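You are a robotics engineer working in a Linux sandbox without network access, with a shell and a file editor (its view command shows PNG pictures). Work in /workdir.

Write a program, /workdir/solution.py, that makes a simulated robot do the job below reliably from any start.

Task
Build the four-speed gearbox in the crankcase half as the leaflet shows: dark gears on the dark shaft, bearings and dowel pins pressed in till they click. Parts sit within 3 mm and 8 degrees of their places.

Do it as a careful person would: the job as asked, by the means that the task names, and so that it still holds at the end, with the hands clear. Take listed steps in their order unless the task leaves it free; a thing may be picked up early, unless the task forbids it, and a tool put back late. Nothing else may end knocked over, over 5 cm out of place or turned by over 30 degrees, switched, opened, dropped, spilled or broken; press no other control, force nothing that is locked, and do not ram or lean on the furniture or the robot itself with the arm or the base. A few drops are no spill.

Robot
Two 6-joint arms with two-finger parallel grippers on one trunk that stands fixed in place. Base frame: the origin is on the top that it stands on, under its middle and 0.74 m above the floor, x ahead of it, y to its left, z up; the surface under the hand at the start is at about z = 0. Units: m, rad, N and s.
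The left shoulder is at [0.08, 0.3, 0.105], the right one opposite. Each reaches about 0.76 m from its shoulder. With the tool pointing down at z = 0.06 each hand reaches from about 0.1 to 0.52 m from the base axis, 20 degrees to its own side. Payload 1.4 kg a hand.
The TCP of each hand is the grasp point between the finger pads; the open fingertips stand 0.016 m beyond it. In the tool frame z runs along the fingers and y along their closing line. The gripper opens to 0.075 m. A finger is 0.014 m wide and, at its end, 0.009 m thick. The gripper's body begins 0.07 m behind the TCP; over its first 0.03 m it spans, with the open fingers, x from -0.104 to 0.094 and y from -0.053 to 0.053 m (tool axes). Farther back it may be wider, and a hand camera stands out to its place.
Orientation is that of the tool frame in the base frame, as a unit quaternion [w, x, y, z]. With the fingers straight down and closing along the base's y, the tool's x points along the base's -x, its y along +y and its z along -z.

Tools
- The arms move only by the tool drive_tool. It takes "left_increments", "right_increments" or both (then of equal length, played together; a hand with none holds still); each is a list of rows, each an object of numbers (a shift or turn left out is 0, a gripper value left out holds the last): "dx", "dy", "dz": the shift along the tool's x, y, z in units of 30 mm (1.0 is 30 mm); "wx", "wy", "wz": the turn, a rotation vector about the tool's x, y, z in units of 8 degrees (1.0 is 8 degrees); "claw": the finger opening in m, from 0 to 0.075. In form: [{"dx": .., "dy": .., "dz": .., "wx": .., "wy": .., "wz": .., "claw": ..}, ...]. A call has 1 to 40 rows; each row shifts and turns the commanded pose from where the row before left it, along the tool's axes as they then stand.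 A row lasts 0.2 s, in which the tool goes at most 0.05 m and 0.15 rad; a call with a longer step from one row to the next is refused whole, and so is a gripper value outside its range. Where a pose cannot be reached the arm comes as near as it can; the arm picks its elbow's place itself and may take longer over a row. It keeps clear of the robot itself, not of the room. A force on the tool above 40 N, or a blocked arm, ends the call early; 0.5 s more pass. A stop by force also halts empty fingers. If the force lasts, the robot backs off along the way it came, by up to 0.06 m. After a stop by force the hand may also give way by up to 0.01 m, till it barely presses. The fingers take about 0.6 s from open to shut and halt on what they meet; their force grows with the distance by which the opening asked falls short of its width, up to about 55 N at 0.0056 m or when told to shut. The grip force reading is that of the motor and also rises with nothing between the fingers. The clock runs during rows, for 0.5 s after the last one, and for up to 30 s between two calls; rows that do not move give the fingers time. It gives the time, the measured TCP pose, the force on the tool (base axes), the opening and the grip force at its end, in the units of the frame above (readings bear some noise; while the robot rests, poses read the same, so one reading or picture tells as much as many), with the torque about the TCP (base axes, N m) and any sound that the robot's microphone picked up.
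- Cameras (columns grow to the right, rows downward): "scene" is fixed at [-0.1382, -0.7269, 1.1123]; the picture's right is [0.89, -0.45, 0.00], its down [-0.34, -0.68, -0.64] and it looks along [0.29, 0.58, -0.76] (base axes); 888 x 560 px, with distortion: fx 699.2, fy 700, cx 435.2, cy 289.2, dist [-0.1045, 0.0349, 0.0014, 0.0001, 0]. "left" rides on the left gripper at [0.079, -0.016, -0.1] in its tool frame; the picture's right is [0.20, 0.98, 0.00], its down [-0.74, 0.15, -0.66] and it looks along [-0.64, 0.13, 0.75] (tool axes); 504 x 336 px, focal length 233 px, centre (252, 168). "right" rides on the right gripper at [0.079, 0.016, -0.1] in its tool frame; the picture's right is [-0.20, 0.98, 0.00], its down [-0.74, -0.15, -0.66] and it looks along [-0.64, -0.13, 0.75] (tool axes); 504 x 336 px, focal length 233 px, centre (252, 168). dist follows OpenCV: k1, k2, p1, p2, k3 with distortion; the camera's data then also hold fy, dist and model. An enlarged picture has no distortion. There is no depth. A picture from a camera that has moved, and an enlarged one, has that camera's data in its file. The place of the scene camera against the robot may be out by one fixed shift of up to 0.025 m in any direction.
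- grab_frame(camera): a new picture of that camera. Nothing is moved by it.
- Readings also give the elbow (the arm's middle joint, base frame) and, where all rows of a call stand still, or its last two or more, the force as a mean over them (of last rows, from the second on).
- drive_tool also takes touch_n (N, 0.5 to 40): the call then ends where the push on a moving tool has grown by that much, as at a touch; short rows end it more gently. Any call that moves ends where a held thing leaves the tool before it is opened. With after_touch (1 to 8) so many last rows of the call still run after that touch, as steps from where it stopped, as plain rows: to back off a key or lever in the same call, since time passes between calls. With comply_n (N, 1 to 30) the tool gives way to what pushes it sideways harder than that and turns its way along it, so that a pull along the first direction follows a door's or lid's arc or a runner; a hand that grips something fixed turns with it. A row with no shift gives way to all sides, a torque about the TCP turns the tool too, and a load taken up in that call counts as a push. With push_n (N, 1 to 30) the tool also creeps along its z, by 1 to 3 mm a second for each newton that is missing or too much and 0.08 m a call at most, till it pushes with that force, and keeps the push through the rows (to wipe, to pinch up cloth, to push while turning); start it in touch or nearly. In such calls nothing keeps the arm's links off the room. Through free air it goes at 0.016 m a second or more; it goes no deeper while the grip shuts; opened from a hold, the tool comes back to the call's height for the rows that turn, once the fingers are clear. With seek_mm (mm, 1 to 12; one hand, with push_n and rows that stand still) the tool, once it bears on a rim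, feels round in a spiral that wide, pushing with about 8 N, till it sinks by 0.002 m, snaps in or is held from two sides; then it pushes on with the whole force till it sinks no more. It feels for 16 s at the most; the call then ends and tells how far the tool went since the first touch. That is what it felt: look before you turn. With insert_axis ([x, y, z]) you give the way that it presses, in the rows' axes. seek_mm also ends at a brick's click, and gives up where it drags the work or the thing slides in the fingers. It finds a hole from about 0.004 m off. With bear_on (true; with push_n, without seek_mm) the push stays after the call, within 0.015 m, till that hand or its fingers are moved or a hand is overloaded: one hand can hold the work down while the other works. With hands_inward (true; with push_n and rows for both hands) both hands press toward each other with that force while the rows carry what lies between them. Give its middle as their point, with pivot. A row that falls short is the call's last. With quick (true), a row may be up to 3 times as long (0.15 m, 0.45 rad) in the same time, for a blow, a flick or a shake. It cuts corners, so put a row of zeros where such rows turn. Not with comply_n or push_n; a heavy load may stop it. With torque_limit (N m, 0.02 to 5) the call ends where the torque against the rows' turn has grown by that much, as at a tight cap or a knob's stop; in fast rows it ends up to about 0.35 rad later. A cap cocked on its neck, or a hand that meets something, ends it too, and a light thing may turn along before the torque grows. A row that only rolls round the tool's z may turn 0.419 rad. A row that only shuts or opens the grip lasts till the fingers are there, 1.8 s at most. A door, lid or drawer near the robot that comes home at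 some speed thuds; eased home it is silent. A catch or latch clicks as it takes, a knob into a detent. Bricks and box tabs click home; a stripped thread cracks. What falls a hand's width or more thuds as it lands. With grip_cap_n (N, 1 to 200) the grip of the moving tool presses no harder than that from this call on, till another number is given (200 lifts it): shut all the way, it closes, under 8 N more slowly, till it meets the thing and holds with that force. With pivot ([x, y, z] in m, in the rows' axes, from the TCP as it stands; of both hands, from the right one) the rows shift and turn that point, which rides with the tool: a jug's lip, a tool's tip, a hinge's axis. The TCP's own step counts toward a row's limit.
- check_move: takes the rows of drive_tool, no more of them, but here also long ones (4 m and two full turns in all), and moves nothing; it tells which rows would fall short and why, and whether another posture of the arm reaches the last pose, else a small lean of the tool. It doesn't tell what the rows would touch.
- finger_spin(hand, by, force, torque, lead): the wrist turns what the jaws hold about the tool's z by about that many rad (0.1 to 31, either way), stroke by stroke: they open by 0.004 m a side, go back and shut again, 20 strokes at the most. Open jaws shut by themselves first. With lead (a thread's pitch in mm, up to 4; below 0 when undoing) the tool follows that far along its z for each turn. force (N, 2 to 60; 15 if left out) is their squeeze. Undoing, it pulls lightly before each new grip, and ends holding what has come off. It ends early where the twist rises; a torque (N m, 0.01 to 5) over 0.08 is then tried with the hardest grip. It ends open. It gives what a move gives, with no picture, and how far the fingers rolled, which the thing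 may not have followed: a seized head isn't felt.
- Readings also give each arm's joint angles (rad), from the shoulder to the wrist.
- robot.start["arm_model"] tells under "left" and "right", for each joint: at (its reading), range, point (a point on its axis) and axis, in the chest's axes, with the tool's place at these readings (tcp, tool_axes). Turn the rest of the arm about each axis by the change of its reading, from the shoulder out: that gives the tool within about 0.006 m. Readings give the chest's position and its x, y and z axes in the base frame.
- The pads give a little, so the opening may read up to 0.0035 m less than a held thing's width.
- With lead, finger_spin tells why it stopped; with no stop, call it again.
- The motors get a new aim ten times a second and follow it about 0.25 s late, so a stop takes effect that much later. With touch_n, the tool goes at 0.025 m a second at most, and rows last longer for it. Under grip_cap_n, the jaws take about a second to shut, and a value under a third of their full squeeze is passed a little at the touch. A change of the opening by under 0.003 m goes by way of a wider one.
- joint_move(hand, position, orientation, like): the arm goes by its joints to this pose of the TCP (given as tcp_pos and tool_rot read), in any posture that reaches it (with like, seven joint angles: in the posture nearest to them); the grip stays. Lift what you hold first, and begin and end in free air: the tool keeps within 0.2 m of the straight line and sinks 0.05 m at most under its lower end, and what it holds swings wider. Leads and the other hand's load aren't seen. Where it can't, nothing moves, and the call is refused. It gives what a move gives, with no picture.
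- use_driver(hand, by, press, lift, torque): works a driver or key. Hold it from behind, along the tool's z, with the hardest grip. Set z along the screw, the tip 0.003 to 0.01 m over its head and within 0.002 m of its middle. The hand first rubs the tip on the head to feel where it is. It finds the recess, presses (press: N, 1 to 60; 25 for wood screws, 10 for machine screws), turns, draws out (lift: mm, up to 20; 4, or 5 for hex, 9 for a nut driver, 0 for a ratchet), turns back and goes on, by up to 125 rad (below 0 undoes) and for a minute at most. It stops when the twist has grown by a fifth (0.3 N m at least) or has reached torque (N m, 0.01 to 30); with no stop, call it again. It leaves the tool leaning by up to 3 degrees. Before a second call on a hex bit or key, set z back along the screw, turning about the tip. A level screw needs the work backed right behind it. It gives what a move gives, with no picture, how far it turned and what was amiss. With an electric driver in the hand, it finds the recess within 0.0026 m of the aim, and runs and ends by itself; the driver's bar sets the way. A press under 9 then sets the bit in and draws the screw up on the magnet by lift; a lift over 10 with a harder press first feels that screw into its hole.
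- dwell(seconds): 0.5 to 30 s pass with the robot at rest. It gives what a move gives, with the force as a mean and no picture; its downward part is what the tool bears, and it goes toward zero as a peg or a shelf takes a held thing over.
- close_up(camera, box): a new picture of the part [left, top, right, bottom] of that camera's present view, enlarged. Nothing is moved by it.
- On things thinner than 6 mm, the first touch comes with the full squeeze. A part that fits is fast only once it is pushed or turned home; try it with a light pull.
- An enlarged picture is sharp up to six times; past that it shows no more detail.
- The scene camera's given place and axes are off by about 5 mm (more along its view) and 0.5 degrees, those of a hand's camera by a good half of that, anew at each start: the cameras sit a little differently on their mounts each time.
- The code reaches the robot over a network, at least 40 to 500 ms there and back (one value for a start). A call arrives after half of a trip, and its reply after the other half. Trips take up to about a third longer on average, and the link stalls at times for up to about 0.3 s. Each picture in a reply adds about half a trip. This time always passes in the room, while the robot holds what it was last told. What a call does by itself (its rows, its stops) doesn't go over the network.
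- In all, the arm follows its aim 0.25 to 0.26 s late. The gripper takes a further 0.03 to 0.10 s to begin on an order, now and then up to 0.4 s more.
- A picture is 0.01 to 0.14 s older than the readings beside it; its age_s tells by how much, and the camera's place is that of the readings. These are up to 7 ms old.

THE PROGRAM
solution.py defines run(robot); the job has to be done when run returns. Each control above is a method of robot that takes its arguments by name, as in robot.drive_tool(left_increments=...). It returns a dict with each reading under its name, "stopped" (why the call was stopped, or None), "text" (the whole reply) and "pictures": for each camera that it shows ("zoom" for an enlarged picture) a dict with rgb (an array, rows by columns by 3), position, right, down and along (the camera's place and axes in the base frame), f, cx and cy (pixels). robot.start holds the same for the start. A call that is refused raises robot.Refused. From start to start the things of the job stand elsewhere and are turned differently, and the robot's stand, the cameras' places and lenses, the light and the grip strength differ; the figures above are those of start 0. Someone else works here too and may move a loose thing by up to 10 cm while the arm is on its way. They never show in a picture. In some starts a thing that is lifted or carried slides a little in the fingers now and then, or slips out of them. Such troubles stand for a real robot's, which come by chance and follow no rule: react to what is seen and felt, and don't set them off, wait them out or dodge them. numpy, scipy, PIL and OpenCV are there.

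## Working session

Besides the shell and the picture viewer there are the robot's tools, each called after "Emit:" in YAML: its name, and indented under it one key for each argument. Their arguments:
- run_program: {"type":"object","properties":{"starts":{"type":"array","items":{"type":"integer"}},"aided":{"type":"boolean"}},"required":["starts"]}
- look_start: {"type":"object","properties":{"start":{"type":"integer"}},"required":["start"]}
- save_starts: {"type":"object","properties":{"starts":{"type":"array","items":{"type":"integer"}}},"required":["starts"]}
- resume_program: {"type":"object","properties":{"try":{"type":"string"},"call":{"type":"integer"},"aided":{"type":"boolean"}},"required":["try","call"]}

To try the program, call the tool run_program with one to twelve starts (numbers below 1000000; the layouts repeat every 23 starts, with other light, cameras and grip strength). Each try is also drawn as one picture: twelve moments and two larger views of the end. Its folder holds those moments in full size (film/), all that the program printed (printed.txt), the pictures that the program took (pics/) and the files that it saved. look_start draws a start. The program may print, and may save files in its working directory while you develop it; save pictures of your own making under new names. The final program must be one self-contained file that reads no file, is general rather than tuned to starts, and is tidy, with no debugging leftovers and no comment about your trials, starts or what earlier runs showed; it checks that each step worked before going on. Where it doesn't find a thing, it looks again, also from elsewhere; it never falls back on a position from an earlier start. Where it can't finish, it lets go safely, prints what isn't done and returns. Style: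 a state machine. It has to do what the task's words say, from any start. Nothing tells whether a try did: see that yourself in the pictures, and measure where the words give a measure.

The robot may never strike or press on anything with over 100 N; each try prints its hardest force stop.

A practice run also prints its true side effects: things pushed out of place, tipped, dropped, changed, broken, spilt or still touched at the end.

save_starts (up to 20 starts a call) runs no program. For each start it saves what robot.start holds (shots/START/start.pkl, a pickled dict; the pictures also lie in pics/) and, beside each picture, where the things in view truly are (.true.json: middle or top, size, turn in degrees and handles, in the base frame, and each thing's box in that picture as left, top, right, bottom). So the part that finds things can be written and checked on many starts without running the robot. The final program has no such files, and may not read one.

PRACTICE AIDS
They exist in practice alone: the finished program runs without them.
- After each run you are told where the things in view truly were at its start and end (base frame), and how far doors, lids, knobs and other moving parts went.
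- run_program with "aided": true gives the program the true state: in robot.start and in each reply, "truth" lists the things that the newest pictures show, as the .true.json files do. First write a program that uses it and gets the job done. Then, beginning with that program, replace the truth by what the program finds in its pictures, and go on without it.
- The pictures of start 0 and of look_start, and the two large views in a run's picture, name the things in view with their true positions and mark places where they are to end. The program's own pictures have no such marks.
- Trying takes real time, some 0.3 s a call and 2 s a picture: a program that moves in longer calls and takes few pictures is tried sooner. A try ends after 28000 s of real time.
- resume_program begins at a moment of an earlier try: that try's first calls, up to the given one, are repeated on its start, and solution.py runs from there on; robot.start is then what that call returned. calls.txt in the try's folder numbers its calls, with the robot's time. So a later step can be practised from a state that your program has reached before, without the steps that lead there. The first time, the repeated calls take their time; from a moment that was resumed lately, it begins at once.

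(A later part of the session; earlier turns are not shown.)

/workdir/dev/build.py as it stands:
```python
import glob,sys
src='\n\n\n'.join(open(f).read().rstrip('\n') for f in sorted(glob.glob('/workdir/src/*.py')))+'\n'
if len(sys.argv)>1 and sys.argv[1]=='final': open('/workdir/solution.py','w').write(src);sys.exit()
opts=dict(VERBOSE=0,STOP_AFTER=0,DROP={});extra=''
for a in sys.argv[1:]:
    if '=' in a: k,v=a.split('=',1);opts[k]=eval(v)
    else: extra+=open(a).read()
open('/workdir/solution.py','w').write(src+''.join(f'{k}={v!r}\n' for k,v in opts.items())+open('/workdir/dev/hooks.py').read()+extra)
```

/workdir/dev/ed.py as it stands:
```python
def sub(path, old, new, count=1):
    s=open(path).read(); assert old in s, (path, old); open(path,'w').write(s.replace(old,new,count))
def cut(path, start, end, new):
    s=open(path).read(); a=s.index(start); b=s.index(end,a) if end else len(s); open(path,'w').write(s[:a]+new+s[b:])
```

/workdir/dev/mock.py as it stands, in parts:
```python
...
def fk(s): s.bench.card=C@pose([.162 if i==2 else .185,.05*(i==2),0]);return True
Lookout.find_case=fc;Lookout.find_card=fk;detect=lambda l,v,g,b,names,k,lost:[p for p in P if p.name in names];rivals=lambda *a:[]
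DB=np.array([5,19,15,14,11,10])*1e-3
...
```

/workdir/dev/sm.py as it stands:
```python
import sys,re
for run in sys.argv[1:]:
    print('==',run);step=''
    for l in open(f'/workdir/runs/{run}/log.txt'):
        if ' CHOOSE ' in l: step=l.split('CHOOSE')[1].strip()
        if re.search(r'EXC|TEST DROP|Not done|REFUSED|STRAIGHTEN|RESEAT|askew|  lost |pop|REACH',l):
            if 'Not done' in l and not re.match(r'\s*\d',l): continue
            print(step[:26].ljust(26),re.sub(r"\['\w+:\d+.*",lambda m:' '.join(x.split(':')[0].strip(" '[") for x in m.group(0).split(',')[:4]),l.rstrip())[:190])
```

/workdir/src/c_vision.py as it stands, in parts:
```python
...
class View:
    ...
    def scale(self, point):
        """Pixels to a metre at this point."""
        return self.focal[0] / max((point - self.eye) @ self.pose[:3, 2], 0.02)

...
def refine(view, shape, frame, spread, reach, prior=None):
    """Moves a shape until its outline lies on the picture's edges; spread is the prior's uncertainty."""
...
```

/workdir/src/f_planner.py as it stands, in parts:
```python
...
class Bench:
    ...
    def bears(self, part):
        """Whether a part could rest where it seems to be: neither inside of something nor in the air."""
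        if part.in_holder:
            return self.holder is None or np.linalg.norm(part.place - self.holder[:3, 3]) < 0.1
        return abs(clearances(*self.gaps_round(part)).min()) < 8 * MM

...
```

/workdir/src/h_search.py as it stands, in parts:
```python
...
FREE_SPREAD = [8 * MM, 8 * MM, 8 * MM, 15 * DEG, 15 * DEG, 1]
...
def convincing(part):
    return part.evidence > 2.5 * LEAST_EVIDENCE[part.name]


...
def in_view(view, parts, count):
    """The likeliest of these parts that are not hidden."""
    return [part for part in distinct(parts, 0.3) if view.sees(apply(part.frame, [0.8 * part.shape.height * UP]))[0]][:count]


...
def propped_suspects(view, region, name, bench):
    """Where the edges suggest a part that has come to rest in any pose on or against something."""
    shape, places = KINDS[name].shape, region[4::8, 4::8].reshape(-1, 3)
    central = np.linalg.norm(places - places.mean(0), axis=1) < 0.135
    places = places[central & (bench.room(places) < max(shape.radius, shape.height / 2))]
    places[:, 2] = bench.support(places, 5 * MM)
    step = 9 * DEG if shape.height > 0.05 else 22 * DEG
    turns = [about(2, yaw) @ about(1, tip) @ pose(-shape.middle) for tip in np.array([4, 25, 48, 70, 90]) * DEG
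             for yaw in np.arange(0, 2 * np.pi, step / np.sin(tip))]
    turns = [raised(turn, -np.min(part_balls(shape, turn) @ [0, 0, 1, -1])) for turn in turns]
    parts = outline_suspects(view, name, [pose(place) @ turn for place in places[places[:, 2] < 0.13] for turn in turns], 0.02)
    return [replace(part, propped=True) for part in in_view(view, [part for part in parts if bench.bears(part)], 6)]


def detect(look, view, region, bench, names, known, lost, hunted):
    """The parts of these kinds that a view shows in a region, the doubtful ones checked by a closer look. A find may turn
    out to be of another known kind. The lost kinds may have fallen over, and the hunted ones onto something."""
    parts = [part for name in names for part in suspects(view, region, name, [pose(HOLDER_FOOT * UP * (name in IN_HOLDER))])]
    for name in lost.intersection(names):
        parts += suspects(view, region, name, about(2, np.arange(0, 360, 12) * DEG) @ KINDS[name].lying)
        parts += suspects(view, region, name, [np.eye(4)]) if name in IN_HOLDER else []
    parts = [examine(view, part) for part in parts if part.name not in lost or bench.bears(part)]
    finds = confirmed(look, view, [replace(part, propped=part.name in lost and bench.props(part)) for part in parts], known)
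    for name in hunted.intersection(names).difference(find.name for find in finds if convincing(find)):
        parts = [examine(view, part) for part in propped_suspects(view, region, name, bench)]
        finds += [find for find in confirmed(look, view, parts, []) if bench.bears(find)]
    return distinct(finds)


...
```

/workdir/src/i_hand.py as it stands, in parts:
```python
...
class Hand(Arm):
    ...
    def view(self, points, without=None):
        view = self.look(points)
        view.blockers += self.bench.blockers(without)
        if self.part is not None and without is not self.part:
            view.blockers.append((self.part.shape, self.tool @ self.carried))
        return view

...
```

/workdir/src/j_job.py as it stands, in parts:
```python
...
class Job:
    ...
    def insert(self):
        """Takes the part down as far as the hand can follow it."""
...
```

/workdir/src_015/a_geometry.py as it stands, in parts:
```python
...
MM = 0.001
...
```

View /workdir/dev/a.png

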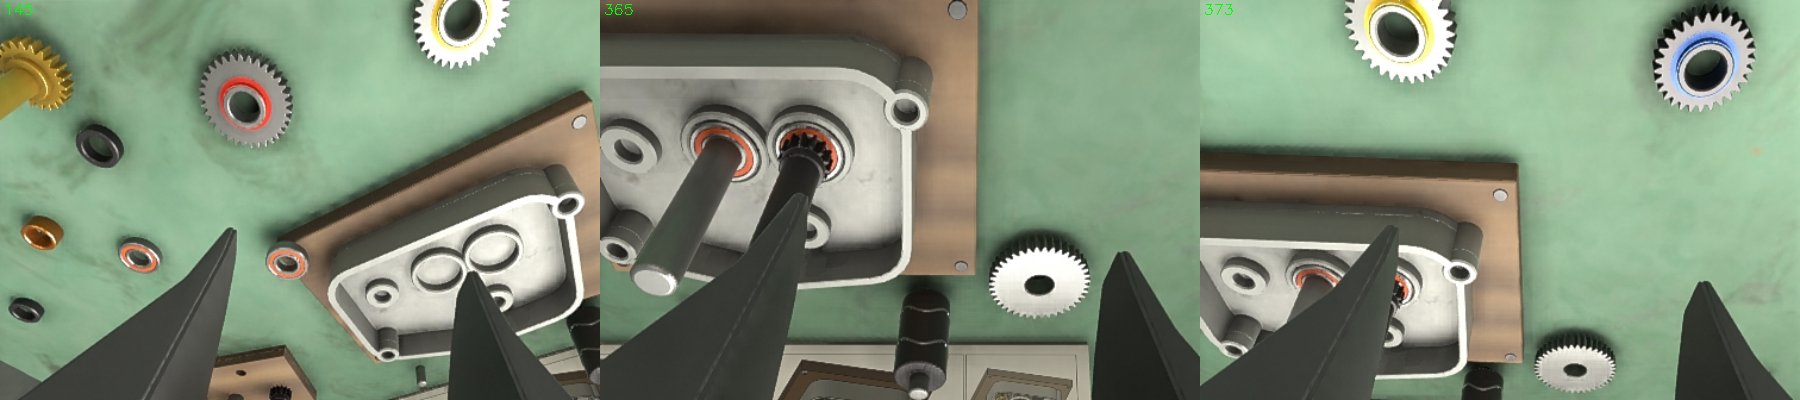

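```bash
cd /workdir; cat > /tmp/e2.py <<'EOF'
import sys; sys.path.insert(0,'/workdir/dev')
from ed import *
H='src/h_search.py'
sub(H,'''    return [replace(part, propped=True) for part in in_view(view, [part for part in parts if bench.bears(part)], 6)]
''','''    parts = [replace(part, propped=True) for part in parts if bench.bears(part)]
    fits = [refine(view, shape, part.frame, FREE_SPREAD, 5 * MM * view.scale(part.frame[:3, 3])) for part in parts]
    return in_view(view, [replace(part, frame=fit.frame, evidence=fit.weakest * fit.quality * np.sqrt(fit.count))
                          for part, fit in zip(parts, fits)], 6)
''')
sub(H,'''    for name in hunted.intersection(names).difference(find.name for find in finds if convincing(find)):
''','''    fresh = [find for find in finds if all(np.linalg.norm(find.place - part.place) > 0.015 for part in bench.loose)]
    for name in hunted.intersection(names).difference(find.name for find in fresh if convincing(find)):
''')
sub('dev/mock.py',"detect=lambda l,v,g,b,names,k,lost:","detect=lambda l,v,g,b,names,k,lost,h:")
EOF
python3 /tmp/e2.py; cd dev; (python3 u2.py 145 203 113 46 > o1.txt 2>&1 &) ; python3 u2.py 193 207 209 197 > o2.txt 2>&1; sleep 20; cat o1.txt o2.txt
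```

```text
== 015_start0 145 ['bearing', 'bronze bush'] None 38s -> bearing [271. -83.] 103; bearing PROPPED [323.  28.] 95; bronze bush [ 218. -130.] 77
     bearing [271. -84.   4.] lean 0 e103 q0.67 w0.56 n238 
     bearing [322.  29.  21.] lean 4 e95 q0.71 w0.69 n228 
     bearing [273. -88.  -0.] lean 2 e86 q0.68 w0.57 n237 
     bronze bush [ 218. -130.    7.] lean 0 e77 q0.71 w0.67 n146 
== 015_start0 203 ['bearing', 'bronze bush'] None 40s -> bearing PROPPED [374. 115.] 129
     bearing [374. 115.  39.] lean 4 e129 q0.79 w0.77 n237 
     bearing [376. 169.  36.] lean 7 e120 q0.78 w0.76 n228 
     bearing [350. 174.  64.] lean 5 e93 q0.70 w0.66 n245 
     bearing [380. 168.  31.] lean 7 e92 q0.80 w0.79 n163 
== 015_start2 113 ['bearing'] (338, -251) 33s -> bearing PROPPED [ 327. -236.] 78
     bearing [ 327. -236.   36.] lean 21 e79 q0.74 w0.71 n168 TRUE
     bearing [ 336. -282.   41.] lean 87 e32 q0.82 w0.64 n54 
     bearing [ 319. -237.   42.] lean 34 e21 q0.54 w0.49 n149 
     bearing [303. -71.  18.] lean 90 e0 q0.40 w0.35 n37 
== 015_start2 203 ['main shaft'] (383, -278) 71s -> 
     main shaft [ 373. -261.   39.] lean 82 e37 q0.56 w0.48 n223 TRUE
     main shaft [ 499. -324.   56.] lean 52 e3 q0.47 w0.36 n142 
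     main shaft [ 403. -402.   10.] lean 93 e2 q0.53 w0.24 n118 
     main shaft [ 485. -154.   57.] lean 0 e0 q0.08 w0.03 n148 
== 015_start6 46 ['bearing'] (334, -273) 24s -> bearing PROPPED [ 355. -280.] 79
     bearing [ 355. -280.   34.] lean 13 e79 q0.73 w0.69 n175 
     bearing [ 371. -276.   43.] lean 91 e32 q0.80 w0.62 n56 
     bearing [ 468. -441.   16.] lean 90 e23 q0.61 w0.43 n103 
     bearing [ 369. -317.   45.] lean 135 e17 q0.81 w0.56 n30 
== 015_start2 193 ['main shaft'] (383, -278) 94s -> 
     main shaft [ 326. -278.   65.] lean 36 e52 q0.60 w0.53 n212 
     main shaft [ 422. -306.   34.] lean 92 e22 q0.57 w0.44 n151 
     main shaft [ 422. -323.   28.] lean 97 e12 q0.57 w0.34 n133 
     main shaft [ 357. -283.   71.] lean 46 e7 q0.51 w0.30 n210 
== 015_start2 197 ['main shaft'] (383, -278) 74s -> main shaft LYING PROPPED [ 495. -355.] 64; main shaft LYING PROPPED [ 309. -270.] 47; main shaft [ 439. -494.] 43
     main shaft [ 495. -355.   65.] lean 52 e64 q0.67 w0.62 n183 
     main shaft [ 492. -355.   62.] lean 52 e57 q0.63 w0.57 n198 
     main shaft [ 446. -495.   48.] lean 0 e51 q0.58 w0.27 n198 
     main shaft [ 309. -270.   86.] lean 50 e47 q0.59 w0.51 n204 
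== 015_start6 207 ['white bright gear'] (449, -234) 43s -> 
     white bright gear [ 338. -282.   66.] lean 65 e19 q0.71 w0.29 n151 
     white bright gear [ 391. -230.   73.] lean 80 e4 q0.72 w0.25 n48 
     white bright gear [ 552. -233.   34.] lean 40 e1 q0.70 w0.20 n190 
     white bright gear [ 473. -414.    5.] lean 0 e0 q0.14 w0.07 n141 
== 015_start6 209 ['white bright gear'] (449, -234) 25s -> 
     white bright gear [ 322. -328.   31.] lean 91 e3 q0.66 w0.25 n51 
     white bright gear [ 507. -191.   13.] lean 0 e0 q0.16 w0.12 n313 
     white bright gear [ 343. -170.    5.] lean 0 e0 q0.06 w0.04 n232 
     white bright gear [ 484. -422.    6.] lean 0 e0 q0.14 w0.11 n323 
```

```bash
cd /workdir; python3 dev/build.py; (python3 dev/mock.py 1 > /tmp/m1.txt 2>&1 &); python3 dev/mock.py 8 2>&1 | tail -3; sleep 15; tail -3 /tmp/m1.txt; grep -c EXC /tmp/mock1/log.txt /tmp/mock8/log.txt
```

```text
left 0 t 679.5000000000092 real 108
/tmp/mock1/log.txt:0
/tmp/mock8/log.txt:0
```

```bash
cd /workdir; cat /tmp/m1.txt | tail -2; tail -2 /tmp/mock1/log.txt | cut -c1-150; rm -rf src_017; cp -r src src_017; python3 dev/build.py
```

```text
left 0 t 710.7000000000118 real 125
 571  710.7 calib left [-0.  -0.1  0.5 -0.1  0.6 -0. ] [ 5.  14.8 15.  14.  11.4  9.9] [ 0. -0.  0. -0.  0.  0.  0. -0.  0.  0.  0. -0.  0.] [ 0.  0. 
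 571  710.7 calib right [ 0.   2.1  0.   0.  -0.  -0. ] [ 4.9 16.4 15.1 14.  11.  10. ] [-0. -0.  0. -0. -0.  0.  0. -0. -0. -0. -0.  0.  0.] [ 0. -0.
```

Emit:
run_program:
  starts: [12,13,14,15,16,17,18,19,20,21,22,28]

```text
start 12: the simulator could not run this start; take another

start 13: the simulator could not run this start; take another

start 14: the simulator could not run this start; take another

start 15: the simulator could not run this start; take another

start 16: the simulator could not run this start; take another

start 17: the simulator could not run this start; take another

start 18: the simulator could not run this start; take another

start 19: the simulator could not run this start; take another

start 20: the simulator could not run this start; take another

start 21: the simulator could not run this start; take another

start 22: the simulator could not run this start; take another

start 28: the simulator could not run this start; take another
```

```bash
cd /workdir; df -h . /tmp | cat; free -m; ls runs | tail -15; ps aux --sort=-%cpu | head -8 | cut -c1-160; du -sh runs; python3 -c "import ast;ast.parse(open('solution.py').read());print('ok')"; wc solution.py
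```

```text
Filesystem      Size  Used Avail Use% Mounted on
/dev/vda        252G  2.9G   79G   4% /
/dev/vda        252G  2.9G   79G   4% /
               total        used        free      shared  buff/cache   available
Mem:            3987         214        3863          13          65        3772
Swap:              0           0           0
014_start8
014_start9
015_start0
015_start1
015_start10
015_start11
015_start2
015_start3
015_start4
015_start5
015_start6
015_start7
015_start8
015_start9
016_start0
USER       PID %CPU %MEM    VSZ   RSS TTY      STAT START   TIME COMMAND
root         1  0.4  0.3  67688 13036 ?        S<Ll 16:17   1:54 /process_api --firecracker-init --addr 0.0.0.0:2024 --max-ws-buffer-size 32768 --block-local-co
root        38  0.0  0.0      0     0 ?        S    16:17   0:07 [kcompactd0]
root        41  0.0  0.0      0     0 ?        SN   16:17   0:05 [khugepaged]
root       812  0.0  0.0   5544  1156 ?        Sl   16:18   0:02 line_io_tools/binary_backend --uid 1000 --gid 1000 --startup-timeout 60 --env {"AWS_CA_BUNDLE":
root        15  0.0  0.0      0     0 ?        I    16:17   0:02 [rcu_preempt]
root      2210  0.0  0.0      0     0 ?        I    21:54   0:00 [kworker/0:2-events]
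1.4G	runs
ok
  2674  16674 135720 solution.py
```

Emit:
run_program:
  starts: [12,36]

```text
start 12: the program ran to its end; ended at 41 s after 14 calls; force stops 0; side effects: none; picture: runs/018_start12/film.png
truly, at the start (base frame, m): dark main shaft middle [0.462, -0.058, 0.054], turned -90.0 degrees; bright counter shaft middle [0.462, -0.113, 0.054], turned -90.0 degrees; shift drum middle [0.434, -0.308, 0.016], turned 176.0 degrees; kick starter shaft middle [0.086, -0.008, 0.055], turned -114.0 degrees; white-ringed bright gear middle [0.295, 0.321, 0.008], turned 155.0 degrees; red-ringed bright gear middle [0.499, 0.364, 0.008], turned 155.0 degrees; red-ringed dark gear middle [0.398, 0.405, 0.008], turned 45.0 degrees; yellow-ringed bright gear middle [0.484, 0.525, 0.008], turned 131.0 degrees; yellow-ringed dark gear middle [0.2, 0.032, 0.008], turned 53.0 degrees; blue-ringed bright gear middle [0.43, 0.315, 0.008], turned 90.0 degrees; blue-ringed dark gear middle [0.15, 0.379, 0.008], turned -95.0 degrees; spacer ring middle [0.543, -0.178, 0.005], turned 95.0 degrees; bronze bush middle [0.518, -0.285, 0.007], turned -10.0 degrees; spacer ring middle [0.245, -0.043, 0.005], turned -102.0 degrees; bronze bush middle [0.592, -0.241, 0.007], turned 65.0 degrees; shaft bearing middle [0.332, -0.283, 0.005], turned -69.0 degrees
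truly, at the end (base frame, m): dark main shaft middle [0.462, -0.058, 0.054], turned -90.0 degrees; bright counter shaft middle [0.462, -0.113, 0.054], turned -90.0 degrees; shift drum middle [0.434, -0.308, 0.016], turned 176.0 degrees; white-ringed bright gear middle [0.295, 0.321, 0.008], turned 155.0 degrees; red-ringed bright gear middle [0.499, 0.364, 0.008], turned 155.0 degrees; red-ringed dark gear middle [0.398, 0.405, 0.008], turned 45.0 degrees; yellow-ringed bright gear middle [0.484, 0.525, 0.008], turned 131.0 degrees; yellow-ringed dark gear middle [0.2, 0.032, 0.008], turned 53.0 degrees; blue-ringed bright gear middle [0.43, 0.315, 0.008], turned 90.0 degrees; blue-ringed dark gear middle [0.15, 0.379, 0.008], turned -95.0 degrees; bronze bush middle [0.518, -0.285, 0.007], turned -10.0 degrees; spacer ring middle [0.245, -0.043, 0.005], turned -102.0 degrees; bronze bush middle [0.592, -0.241, 0.007], turned 65.0 degrees; shaft bearing middle [0.332, -0.283, 0.005], turned -69.0 degrees; dowel pin middle [0.218, 0.229, 0.011], turned 41.0 degrees; shaft bearing middle [0.303, -0.209, 0.005], turned -124.0 degrees
left 19 t 41.3 real 61

start 36: the program ran to its end; ended at 1414 s after 858 calls; force stops 0; side effects: none; picture: runs/018_start36/film.png
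truly, at the start (base frame, m): dark main shaft middle [0.44, -0.45, 0.054], turned -81.0 degrees; bright counter shaft middle [0.448, -0.504, 0.054], turned -81.0 degrees; shift drum middle [0.249, -0.547, 0.041], turned -168.0 degrees; kick starter shaft middle [0.328, -0.706, 0.055], turned -78.0 degrees; white-ringed bright gear middle [0.157, 0.052, 0.008], turned 64.0 degrees; red-ringed bright gear middle [0.296, -0.133, 0.008], turned -21.0 degrees; red-ringed dark gear middle [0.408, -0.109, 0.008], turned -108.0 degrees; yellow-ringed bright gear middle [0.319, 0.116, 0.008], turned -161.0 degrees; yellow-ringed dark gear middle [0.065, -0.1, 0.008], turned 167.0 degrees; blue-ringed bright gear middle [0.35, -0.023, 0.008], turned -71.0 degrees; blue-ringed dark gear middle [0.211, -0.223, 0.008], turned 77.0 degrees; spacer ring middle [0.525, -0.69, 0.005], turned 20.0 degrees; bronze bush middle [0.182, -0.543, 0.007], turned -169.0 degrees; spacer ring middle [0.339, -0.503, 0.005], turned -21.0 degrees; bronze bush middle [0.138, -0.353, 0.007], turned -108.0 degrees; shaft bearing middle [0.562, -0.487, 0.005], turned -98.0 degrees
truly, at the end (base frame, m): dark main shaft middle [0.36, -0.258, 0.074], turned -81.0 degrees; bright counter shaft middle [0.36, -0.298, 0.074], turned -117.0 degrees; shift drum middle [0.408, -0.27, 0.067], turned -112.0 degrees; kick starter shaft middle [0.38, -0.349, 0.08], turned 13.0 degrees; white-ringed bright gear middle [0.36, -0.298, 0.043], turned -80.0 degrees; red-ringed bright gear middle [0.36, -0.298, 0.058], turned -10.0 degrees; red-ringed dark gear middle [0.36, -0.258, 0.058], turned -60.0 degrees; yellow-ringed bright gear middle [0.36, -0.298, 0.073], turned -137.0 degrees; yellow-ringed dark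 gear middle [0.36, -0.258, 0.073], turned -109.0 degrees; blue-ringed bright gear middle [0.36, -0.298, 0.088], turned 156.0 degrees; blue-ringed dark gear middle [0.36, -0.258, 0.088], turned 149.0 degrees; spacer ring middle [0.36, -0.298, 0.1], turned 175.0 degrees; bronze bush middle [0.359, -0.258, 0.112], turned 47.0 degrees; spacer ring middle [0.36, -0.258, 0.1], turned 39.0 degrees; bronze bush middle [0.36, -0.298, 0.112], turned -161.0 degrees; dowel pin middle [0.33, -0.208, 0.052], turned 53.0 degrees
left 0 t 1414.0 real 2322
```

View /workdir/runs/018_start12/film.png

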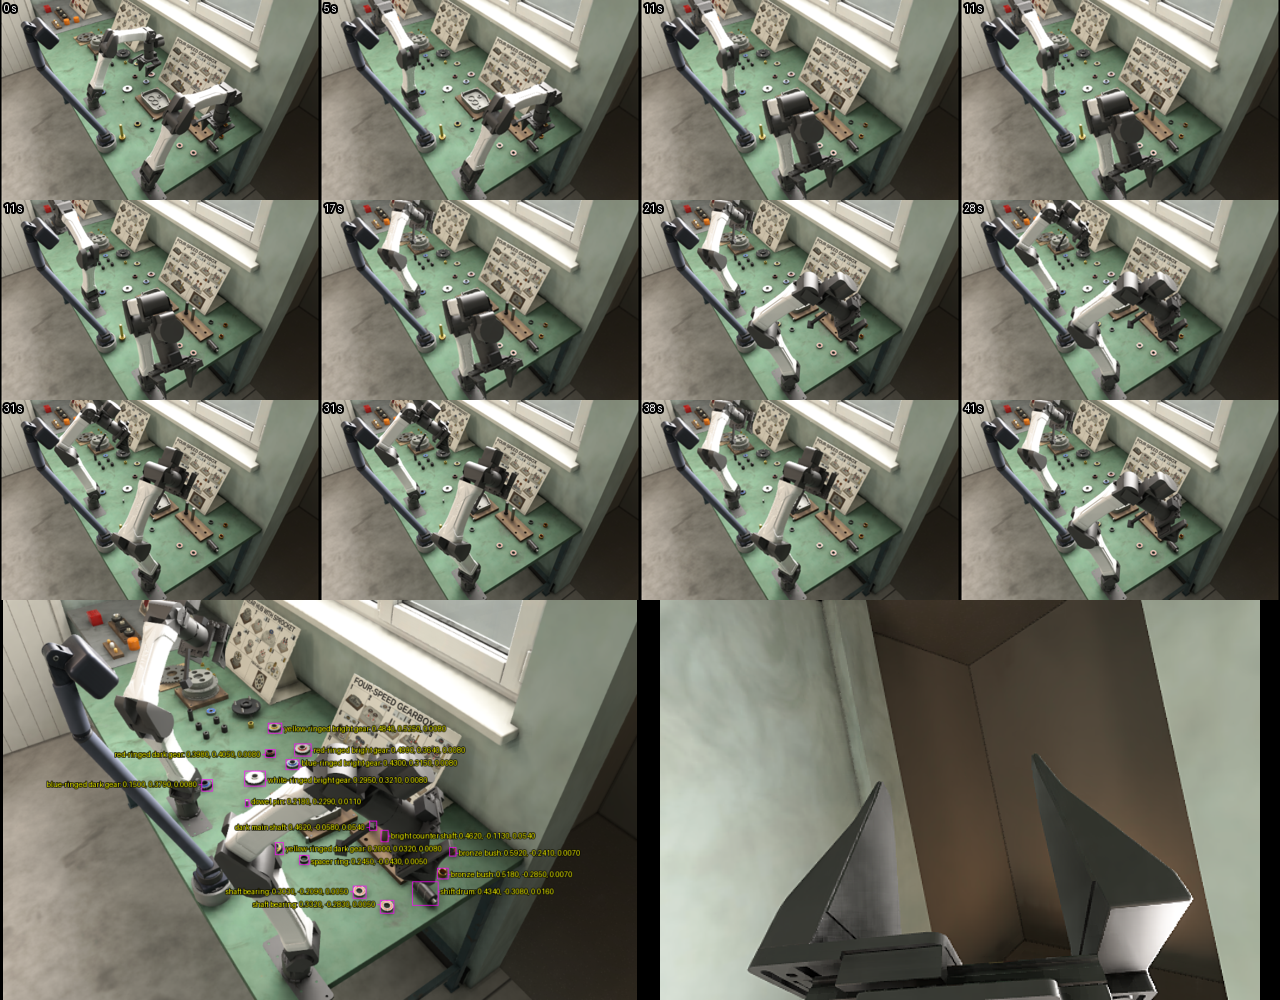

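View /workdir/runs/018_start36/film.png

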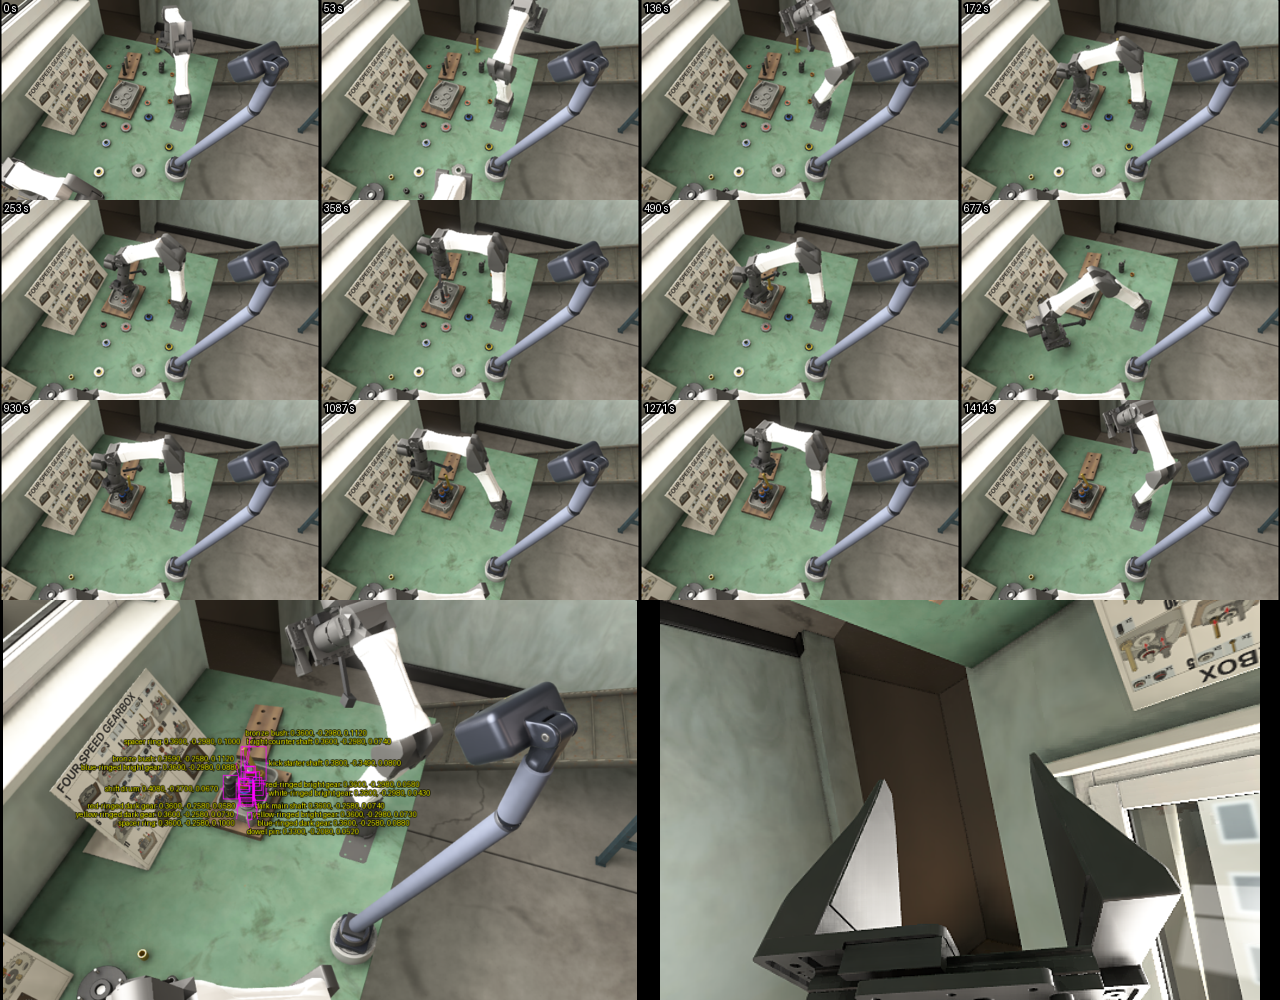

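```bash
cd /workdir; cut -c1-250 runs/018_start12/log.txt | head -40; python3 dev/sm.py 018_start36 | cut -c1-250 | head -40
```

```text
   0    0.0 SURVEY 
  12   31.2   case None card None missing ['bearing', 'main shaft', 'counter shaft', 'kick shaft', 'white bright gear', 'red bright gear', 'red dark gear', 'yellow bright gear', 'yellow dark gear', 'blue bright gear', 'blue dark gear', 'spacer ring',
  12   31.2    
  12   31.2 RETIRE 
  14   41.3 Not done: bearing (main) is not in place.
Not done: bearing (counter) is not in place.
Not done: main shaft (main) is not in place.
Not done: counter shaft (counter) is not in place.
Not done: white bright gear (counter) is not in place.
Not done: kick shaft (kick) is not in place.
Not done: red dar
  14   41.3 calib left [ 0.2 -3.9 -0.2  0.5 -0.7  0. ] [ 5.  19.1 13.7 14.2 10.7 10. ] [0. 0. 0. 0. 0. 0. 0. 0. 0. 0. 0. 0. 0.] [0. 0. 0.] [0. 0. 0.]
  14   41.3 calib right [-0.4 -5.4  0.6  0.2 -1.  -0.4] [ 4.4 18.3 13.3 14.1  8.6  9.8] [0. 0. 0. 0. 0. 0. 0. 0. 0. 0. 0. 0. 0.] [0. 0. 0.] [0. 0. 0.]
== 018_start36
('spacer ring', 'counter')  434  782.8   EXC Interrupted("the grip is not the part's width") grasp
('shift drum', 'drum')      609 1052.0   EXC Unseen('the part in the fingers') grasp sight_held
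                            699 1181.4   askew kick shaft [ 7.8 -1.1  0. ]
                            699 1181.4 STRAIGHTEN
                            724 1216.4   askew kick shaft [ 7.8 -1.1  0. ]
                            724 1216.4 STRAIGHTEN
                            754 1259.1   askew kick shaft [15.6 -3.1  0. ]
                            754 1259.1 STRAIGHTEN
                            779 1295.2   askew kick shaft [ 7.8 -1.1  0. ]
                            779 1295.2 STRAIGHTEN
                            806 1332.5   askew kick shaft [19.2 -3.2  0. ]
                            806 1332.5 STRAIGHTEN
                            831 1369.0   askew kick shaft [20.4 -3.6  0. ]
                            831 1369.0 STRAIGHTEN
                            857 1406.0   askew kick shaft [ 7.8 -1.1  0. ]
                            858 1414.0 Not done: kick shaft stands askew.
```

```bash
cd /workdir; grep -n "CHOOSE (" runs/018_start36/log.txt | cut -c1-80; awk '/CHOOSE \(.kick/{f=1} /CHOOSE \(.red dark/{f=0} f' runs/018_start36/log.txt | cut -c1-170 | head -70
```

```text
19:  32  128.8 CHOOSE ('bearing', 'main')
64:  70  195.3 CHOOSE ('bearing', 'counter')
105: 110  271.1 CHOOSE ('main shaft', 'main')
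139: 134  304.9 CHOOSE ('counter shaft', 'counter')
173: 159  341.4 CHOOSE ('white bright gear', 'counter')
209: 190  406.6 CHOOSE ('kick shaft', 'kick')
243: 221  449.9 CHOOSE ('red dark gear', 'main')
282: 252  494.8 CHOOSE ('red bright gear', 'counter')
319: 278  535.3 CHOOSE ('yellow dark gear', 'main')
357: 304  579.9 CHOOSE ('yellow bright gear', 'counter')
394: 331  623.3 CHOOSE ('blue dark gear', 'main')
430: 358  666.1 CHOOSE ('blue bright gear', 'counter')
465: 387  711.0 CHOOSE ('spacer ring', 'main')
501: 418  754.6 CHOOSE ('spacer ring', 'counter')
513: 438  787.4 CHOOSE ('spacer ring', 'counter')
519: 441  799.3 CHOOSE ('spacer ring', 'counter')
535: 466  842.9 CHOOSE ('spacer ring', 'counter')
571: 498  883.8 CHOOSE ('bronze bush', 'main')
606: 526  934.4 CHOOSE ('bronze bush', 'counter')
680: 596 1032.1 CHOOSE ('shift drum', 'drum')
719: 631 1081.9 CHOOSE ('dowel pin', 'near pin')
755: 663 1126.2 CHOOSE ('dowel pin', 'far pin')
 190  406.6 CHOOSE ('kick shaft', 'kick')
 190  406.6   plan right  cost 1.9 tilt 20.0 spin -60.0 from [ 347.3 -710.9] 
 190  406.6 APPROACH 
 193  415.3   fit kick shaft q0.83 n277 d [2.  0.6 1.5] [ 0.4 -0.1  0.4] at [ 349.2 -710.3    1.5] z [ 0.  -0.4]
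 194  415.3    
 194  415.3 GRASP 
 197  419.3   centre True 2 [-0.9  0.5] h 3.5
 199  421.2   fit kick shaft q0.79 n276 d [1.3 1.2 0.9] [ 0.2 -0.   0.1] at [ 349.5 -710.1    0.9] z [ 0.  -0.2]
 206  428.9   centre False 7 [1.3 0.3] h -0.5
 209  431.5   fit kick shaft q0.76 n231 d [-0.9  1.5 -0.3] [ 0.2  0.  -0. ] at [ 349.  -708.1   21.8] z [ 0.3 -0.3]
 209  431.5   hold [33.  -0.4 96.8] [-19.5   0.3] w 12.6 
 209  431.5 CARRY 
 209  431.5   route 25 [ 28  79 150 167 169 171 171 169 167 145 110  81  57]
 211  439.5   fit Case q0.86 n419 d [ 0.9 -0.  -0.3] [ 0.  -0.3 -0.1] at [ 379.8 -302.2   -0.3] z [-0.3 -0. ]
 212  439.5   fit kick shaft q0.83 n229 d [ 0.4  0.2 -0.6] [0.4 0.  3.2] at [ 376.3 -349.8   56.2] z [1.2 0.2]
 213  442.0   hold [32.7 -0.4 97.6] [-19.9   0.1] w 12.7 short 0.0 spin 24.0
 213  442.0 ALIGN 
 213  442.0   centre True 0 [-0.8  0.1] h -0.6
 214  442.0   fit Case q0.87 n420 d [0.3 0.2 0.3] [ 0.1 -0.1 -0.1] at [ 379.2 -301.9    0.3] z [-0.1 -0.1]
 214  442.0   centre True 0 [-0.5 -0.3] h -0.9
 214  442.0 ENTER 
 215  444.5   lower [-0.2  0.7 -6.8] aim -7.0 F [-1.3 -0.5 -2.4]
 215  444.5   height 2.2
 215  444.5 INSERT 
 216  445.7   contact line miss [-0.2  0.6  1.8] F [ 1.7  0.  -0.6]
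 216  445.7   height -0.2
 216  445.7 RELEASE 
 219  449.9 CHECK 
 220  449.9   fit Case q0.87 n357 d [-1.   1.2 -0.8] [0.  0.2 0.2] at [ 377.9 -301.    -0.8] z [ 0.2 -0. ]
 221  449.9   fit kick shaft q0.87 n266 d [ 0.6  0.2 -0.2] [ 0.4  0.  16.5] at [ 379.5 -349.    25.8] z [0.4 0.2]
 221  449.9   fit kick shaft q0.85 n268 d [0.2 0.1 0.4] [-0.4  0.1  0. ] at [ 379.1 -349.1   26.4] z [0.3 0.1]
 221  449.9   fit kick shaft q0.85 n268 d [0.2 0.1 0.4] [-0.3 -2.2  0. ] at [ 379.1 -349.1   26.4] z [0.3 0.1]
 221  449.9   fit kick shaft q0.85 n268 d [0.2 0.1 0.4] [ 0.4 -2.5  0. ] at [ 379.1 -349.1   26.4] z [0.3 0.1]
 221  449.9    
```

```bash
cd /workdir; awk '/INSPECT/{f=1} f' runs/018_start36/log.txt | cut -c1-170 | head -60; grep -E " detect " runs/018_start36/log.txt | cut -c1-160 | head -40; ls -la --time-style=full-iso runs/018_start36/ | head
```

```text
 693 1175.2 INSPECT 
 695 1181.4   fit Case q0.88 n258 d [ 2.1 -0.9 -0.1] [ 0.1 -0.4 -0.2] at [ 381.  -303.    -0.1] z [-0.4 -0.1]
 696 1181.4   fit kick shaft q0.83 n277 d [0.2 0.2 0.9] [ 6.3 -4.4  0.4] at [ 379.  -348.9   26.9] z [ 8.  -1.3]
 696 1181.4   fit kick shaft q0.82 n276 d [0.2 0.2 0.8] [-0.1 -0.1 -0.1] at [ 379.1 -349.    26.8] z [ 8.2 -1.3]
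 696 1181.4   fit kick shaft q0.82 n276 d [0.2 0.2 0.8] [-0.2  1.8 -0.1] at [ 379.1 -349.    26.8] z [ 8.2 -1.3]
 696 1181.4   fit kick shaft q0.82 n276 d [0.2 0.2 0.8] [ 1.3 -2.9 -0.1] at [ 379.1 -349.    26.8] z [ 8.2 -1.3]
 697 1181.4   fit bronze bush q0.91 n104 d [-0.4  0.   0.9] [0.1 0.2 1.6] at [ 378.5 -261.6  105.9] z [-0.2 -0.1]
 698 1181.4   fit bronze bush q0.91 n105 d [0.2 0.  0.9] [ 0.4  0.1 -1.9] at [ 379.1 -302.1  105.9] z [-0.3 -0.1]
 699 1181.4   fit shift drum q0.69 n129 d [-1.  -0.3  0.6] [ -0.2   0.7 -13.6] at [ 425.9 -274.2   26.6] z [1.1 0.3]
 699 1181.4   fit shift drum q0.67 n130 d [-0.  0.  0.] [0.  0.3 3.8] at [ 426.8 -273.8   26. ] z [1.  0.2]
 699 1181.4   fit shift drum q0.08 n100 d [-0.   0.  -0.1] [-1.3 -1.1 12.1] at [ 426.9 -273.8   25.9] z [-4.8  4.4]
 699 1181.4   fit shift drum q0.11 n119 d [-0.  0. -0.] [-1.6  1.2 -0.2] at [ 426.9 -273.8   26. ] z [-0.4  6.2]
 699 1181.4   askew kick shaft [ 7.8 -1.1  0. ]
 699 1181.4 STRAIGHTEN 
 701 1191.3   fit Case q0.89 n317 d [ 0.2 -0.1  0.1] [ 0.1 -0.1  0.1] at [ 379.  -302.2    0.1] z [-0.1 -0.1]
 704 1195.2   centre True 2 [0.6 0.4] h 0.8
 706 1197.0   fit Case q0.85 n303 d [ 0.   0.3 -0.8] [ 0.1 -0.1 -0.1] at [ 378.9 -301.8   -0.8] z [-0.1 -0.1]
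 713 1204.8   centre False 7 [11.8 -0.4] h 19.9
 716 1207.9   centre False 2 [21.5  1.3] h 19.1
 718 1212.0 INSPECT 
 720 1216.4   fit Case q0.90 n295 d [0.2 0.3 0.3] [-0.2 -0.1  0.1] at [ 379.  -301.9    0.3] z [-0.1  0.2]
 721 1216.4   fit kick shaft q0.81 n273 d [-0.4 -0.   2.9] [ 4.5 -2.3  1.7] at [ 378.5 -349.2   28.9] z [13.1 -1.4]
 721 1216.4   fit kick shaft q0.48 n267 d [ 0.  -0.1  0.2] [-5.6  4.7 -2.5] at [ 378.9 -349.2   26.2] z [6.1 0.5]
 721 1216.4   fit kick shaft q0.48 n267 d [ 0.  -0.1  0.1] [-5.2  4.4 -2.5] at [ 378.9 -349.2   26.1] z [6.1 0.5]
 721 1216.4   fit kick shaft q0.48 n268 d [ 0.  -0.1  0.2] [-4.8  4.1 -2.3] at [ 378.9 -349.2   26.2] z [6.1 0.5]
 722 1216.4   fit bronze bush q0.89 n105 d [-0.5 -0.1  1. ] [ 0.3 -0.2  1.1] at [ 378.4 -261.7  106. ] z [-0.   0.3]
 723 1216.4   fit bronze bush q0.90 n105 d [ 0.2 -0.1  1. ] [  0.1  -0.1 -20.3] at [ 379.1 -302.2  106. ] z [-0.1  0.1]
 724 1216.4   fit shift drum q0.66 n119 d [ 1.  -0.5  0.8] [-0.5 -1.1  8. ] at [ 427.9 -274.3   26.8] z [-0.3  0.2]
 724 1216.4   fit shift drum q0.65 n117 d [-0.  -0.  -0.2] [ 0.3  0.6 -3.5] at [ 426.9 -273.9   25.8] z [ 1.4 -0.1]
 724 1216.4   fit shift drum q0.66 n118 d [ 0.  -0.  -0.1] [1.8 2.7 1.5] at [ 426.9 -273.9   25.9] z [ 1.3 -0.2]
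 724 1216.4   fit shift drum q0.63 n118 d [ 0.  -0.  -0.1] [-1.1 -1.6 -3.6] at [ 426.9 -273.9   25.9] z [ 1.3 -0.2]
 724 1216.4   askew kick shaft [ 7.8 -1.1  0. ]
 724 1216.4 STRAIGHTEN 
 726 1227.7   fit Case q0.86 n286 d [0.  0.2 0.3] [ 0.1 -0.  -0.1] at [ 378.9 -301.9    0.3] z [-0.  -0.1]
 734 1236.5   centre False 7 [-3.8  0. ] h 0.3
 736 1238.9   fit Case q0.84 n300 d [ 0.3  0.3 -0.5] [ 0.2 -0.1  0. ] at [ 379.1 -301.8   -0.5] z [-0.1 -0.2]
 743 1246.8   centre False 7 [-2.  -0.1] h -0.2
 746 1249.8   centre False 2 [-2.4 -0.4] h -1.3
 748 1253.2 INSPECT 
 750 1259.1   fit Case q0.84 n288 d [-0.1 -0.6 -0.3] [-0.2  0.1 -0. ] at [ 378.8 -302.8   -0.3] z [0.1 0.2]
 751 1259.1   fit kick shaft q0.80 n229 d [-0.3 -0.3  3.9] [ 7.2 -5.3  1.8] at [ 378.6 -349.4   29.9] z [16.7 -2.9]
 752 1259.1   fit bronze bush q0.89 n109 d [-0.3 -0.2  0.9] [ 0.1 -0.2 -4.6] at [ 378.6 -261.9  105.9] z [0.1 0.2]
 753 1259.1   fit bronze bush q0.90 n103 d [ 0.2 -0.2  1. ] [ 0.1 -0.1  8.5] at [ 379.1 -302.3  106. ] z [-0.1  0. ]
 754 1259.1   fit shift drum q0.66 n127 d [ 0.2 -0.  -0.8] [ 1.2 -0.1 10. ] at [ 427.1 -273.9   25.2] z [ 2.  -1.2]
 754 1259.1   fit shift drum q0.63 n129 d [-0.   0.  -0.2] [ -0.3  -0.3 -16.8] at [ 426.9 -273.8   25.8] z [ 1.5 -1. ]
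 754 1259.1   fit shift drum q0.65 n129 d [-0.   0.  -0.2] [2.4 1.2 1.9] at [ 426.9 -273.8   25.8] z [ 1.5 -1. ]
 754 1259.1   fit shift drum q0.66 n127 d [-0.   0.  -0.2] [-3.2 -1.1  5.6] at [ 426.9 -273.8   25.8] z [ 1.5 -0.9]
 754 1259.1   askew kick shaft [15.6 -3.1  0. ]
 754 1259.1 STRAIGHTEN 
 756 1271.2   fit Case q0.80 n307 d [-0.6  0.3  0. ] [ 0.1  0.  -0.1] at [ 378.3 -301.8    0. ] z [ 0.  -0.1]
 764 1279.9   centre False 7 [-1.9 -0.2] h -2.6
 766 1282.1   fit Case q0.78 n295 d [-0.2  0.9 -0. ] [-0.  -0.1  0.3] at [ 378.7 -301.2   -0. ] z [-0.1  0. ]
 768 1284.7   centre True 2 [ 0.5 -0.3] h -1.1
 771 1287.7   centre False 2 [0.  0.1] h -5.9
 773 1291.1 INSPECT 
 775 1295.2   fit Case q0.91 n262 d [ 0.1 -0.3 -0. ] [-0.1 -0.2  0. ] at [ 379.  -302.4   -0. ] z [-0.2  0.1]
 776 1295.2   fit kick shaft q0.77 n272 d [1.4 0.6 2.5] [ 9.3 -7.5  1.9] at [ 380.3 -348.5   28.5] z [19.4 -4. ]
 776 1295.2   fit kick shaft q0.30 n276 d [0.1 0.  0.1] [-15.2   6.   -2.6] at [ 378.9 -349.1   26.1] z [ 4.2 -4.1]
 776 1295.2   fit kick shaft q0.29 n276 d [0.1 0.  0.1] [-14.4   5.8  -2.7] at [ 378.9 -349.1   26.1] z [ 4.1 -4.1]
 776 1295.2   fit kick shaft q0.29 n276 d [0.1 0.  0.1] [-15.4   4.1  -2.9] at [ 378.9 -349.1   26.1] z [ 4.1 -4.1]
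   7   10.5   detect 6 15 34s shift drum [ 268. -552.] 135; kick shaft [ 347. -711.] 112; spacer ring [ 358. -507.] 94; dowel pin [ 390. -671.] 29; dowel pin [ 
   9   10.5   detect 8 15 33s red bright gear [ 315. -137.] 239; blue dark gear [ 230. -227.] 144; spacer ring [ 358. -507.] 101; bearing [ 266. -311.] 98; bron
  10   10.5   detect 10 15 17s yellow bright gear [338. 112.] 235; blue bright gear [369. -27.] 224; red bright gear [ 315. -137.] 206; white bright gear [176. 
  13   10.5   detect 11 15 37s kick shaft [ 347. -711.] 130; counter shaft [ 468. -510.] 115; main shaft [ 459. -455.] 112; spacer ring [ 545. -694.] 94; spacer
  16   10.5   detect 14 15 31s red dark gear [ 427. -114.] 111; main shaft [ 459. -455.] 104; bearing [ 582. -492.] 96; spacer ring [ 358. -507.] 90
  19   10.5   detect 17 15 31s yellow bright gear [338. 112.] 224; blue bright gear [369. -27.] 210; red dark gear [ 427. -114.] 110; spacer ring [ 317. -140.] 
  23  128.8   detect 22 1 4s bronze bush [ 201. -548.] 110
  25  128.8   detect 24 1 4s bronze bush [ 156. -358.] 53
  28  128.8   detect 26 1 9s spacer ring [  84. -106.] 63; spacer ring [340. 111.] 52
  29  128.8   detect 29 1 1s 
  30  128.8   detect 30 1 1s 
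  32  128.8   detect 31 1 5s spacer ring [340. 111.] 54
total 2560
drwxr-xr-x  5 agent agent    4096 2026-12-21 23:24:25.857946720 +0000 .
drwxr-xr-x 58 agent agent    4096 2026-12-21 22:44:44.037864632 +0000 ..
-rw-r--r--  1 agent agent   19396 1970-01-01 00:00:00.000000000 +0000 calls.txt
drwxr-xr-x  2 agent agent    4096 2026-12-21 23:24:25.637946712 +0000 film
-rw-r--r--  1 agent agent 1720723 1970-01-01 00:00:00.000000000 +0000 film.png
-rw-r--r--  1 agent agent   61343 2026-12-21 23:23:25.073944625 +0000 log.txt
drwxr-xr-x  2 agent agent   12288 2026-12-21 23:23:21.157944490 +0000 ov
drwxr-xr-x  2 agent agent   20480 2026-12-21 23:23:20.361771371 +0000 pics
-rw-r--r--  1 agent agent      26 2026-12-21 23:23:25.073944625 +0000 printed.txt
```

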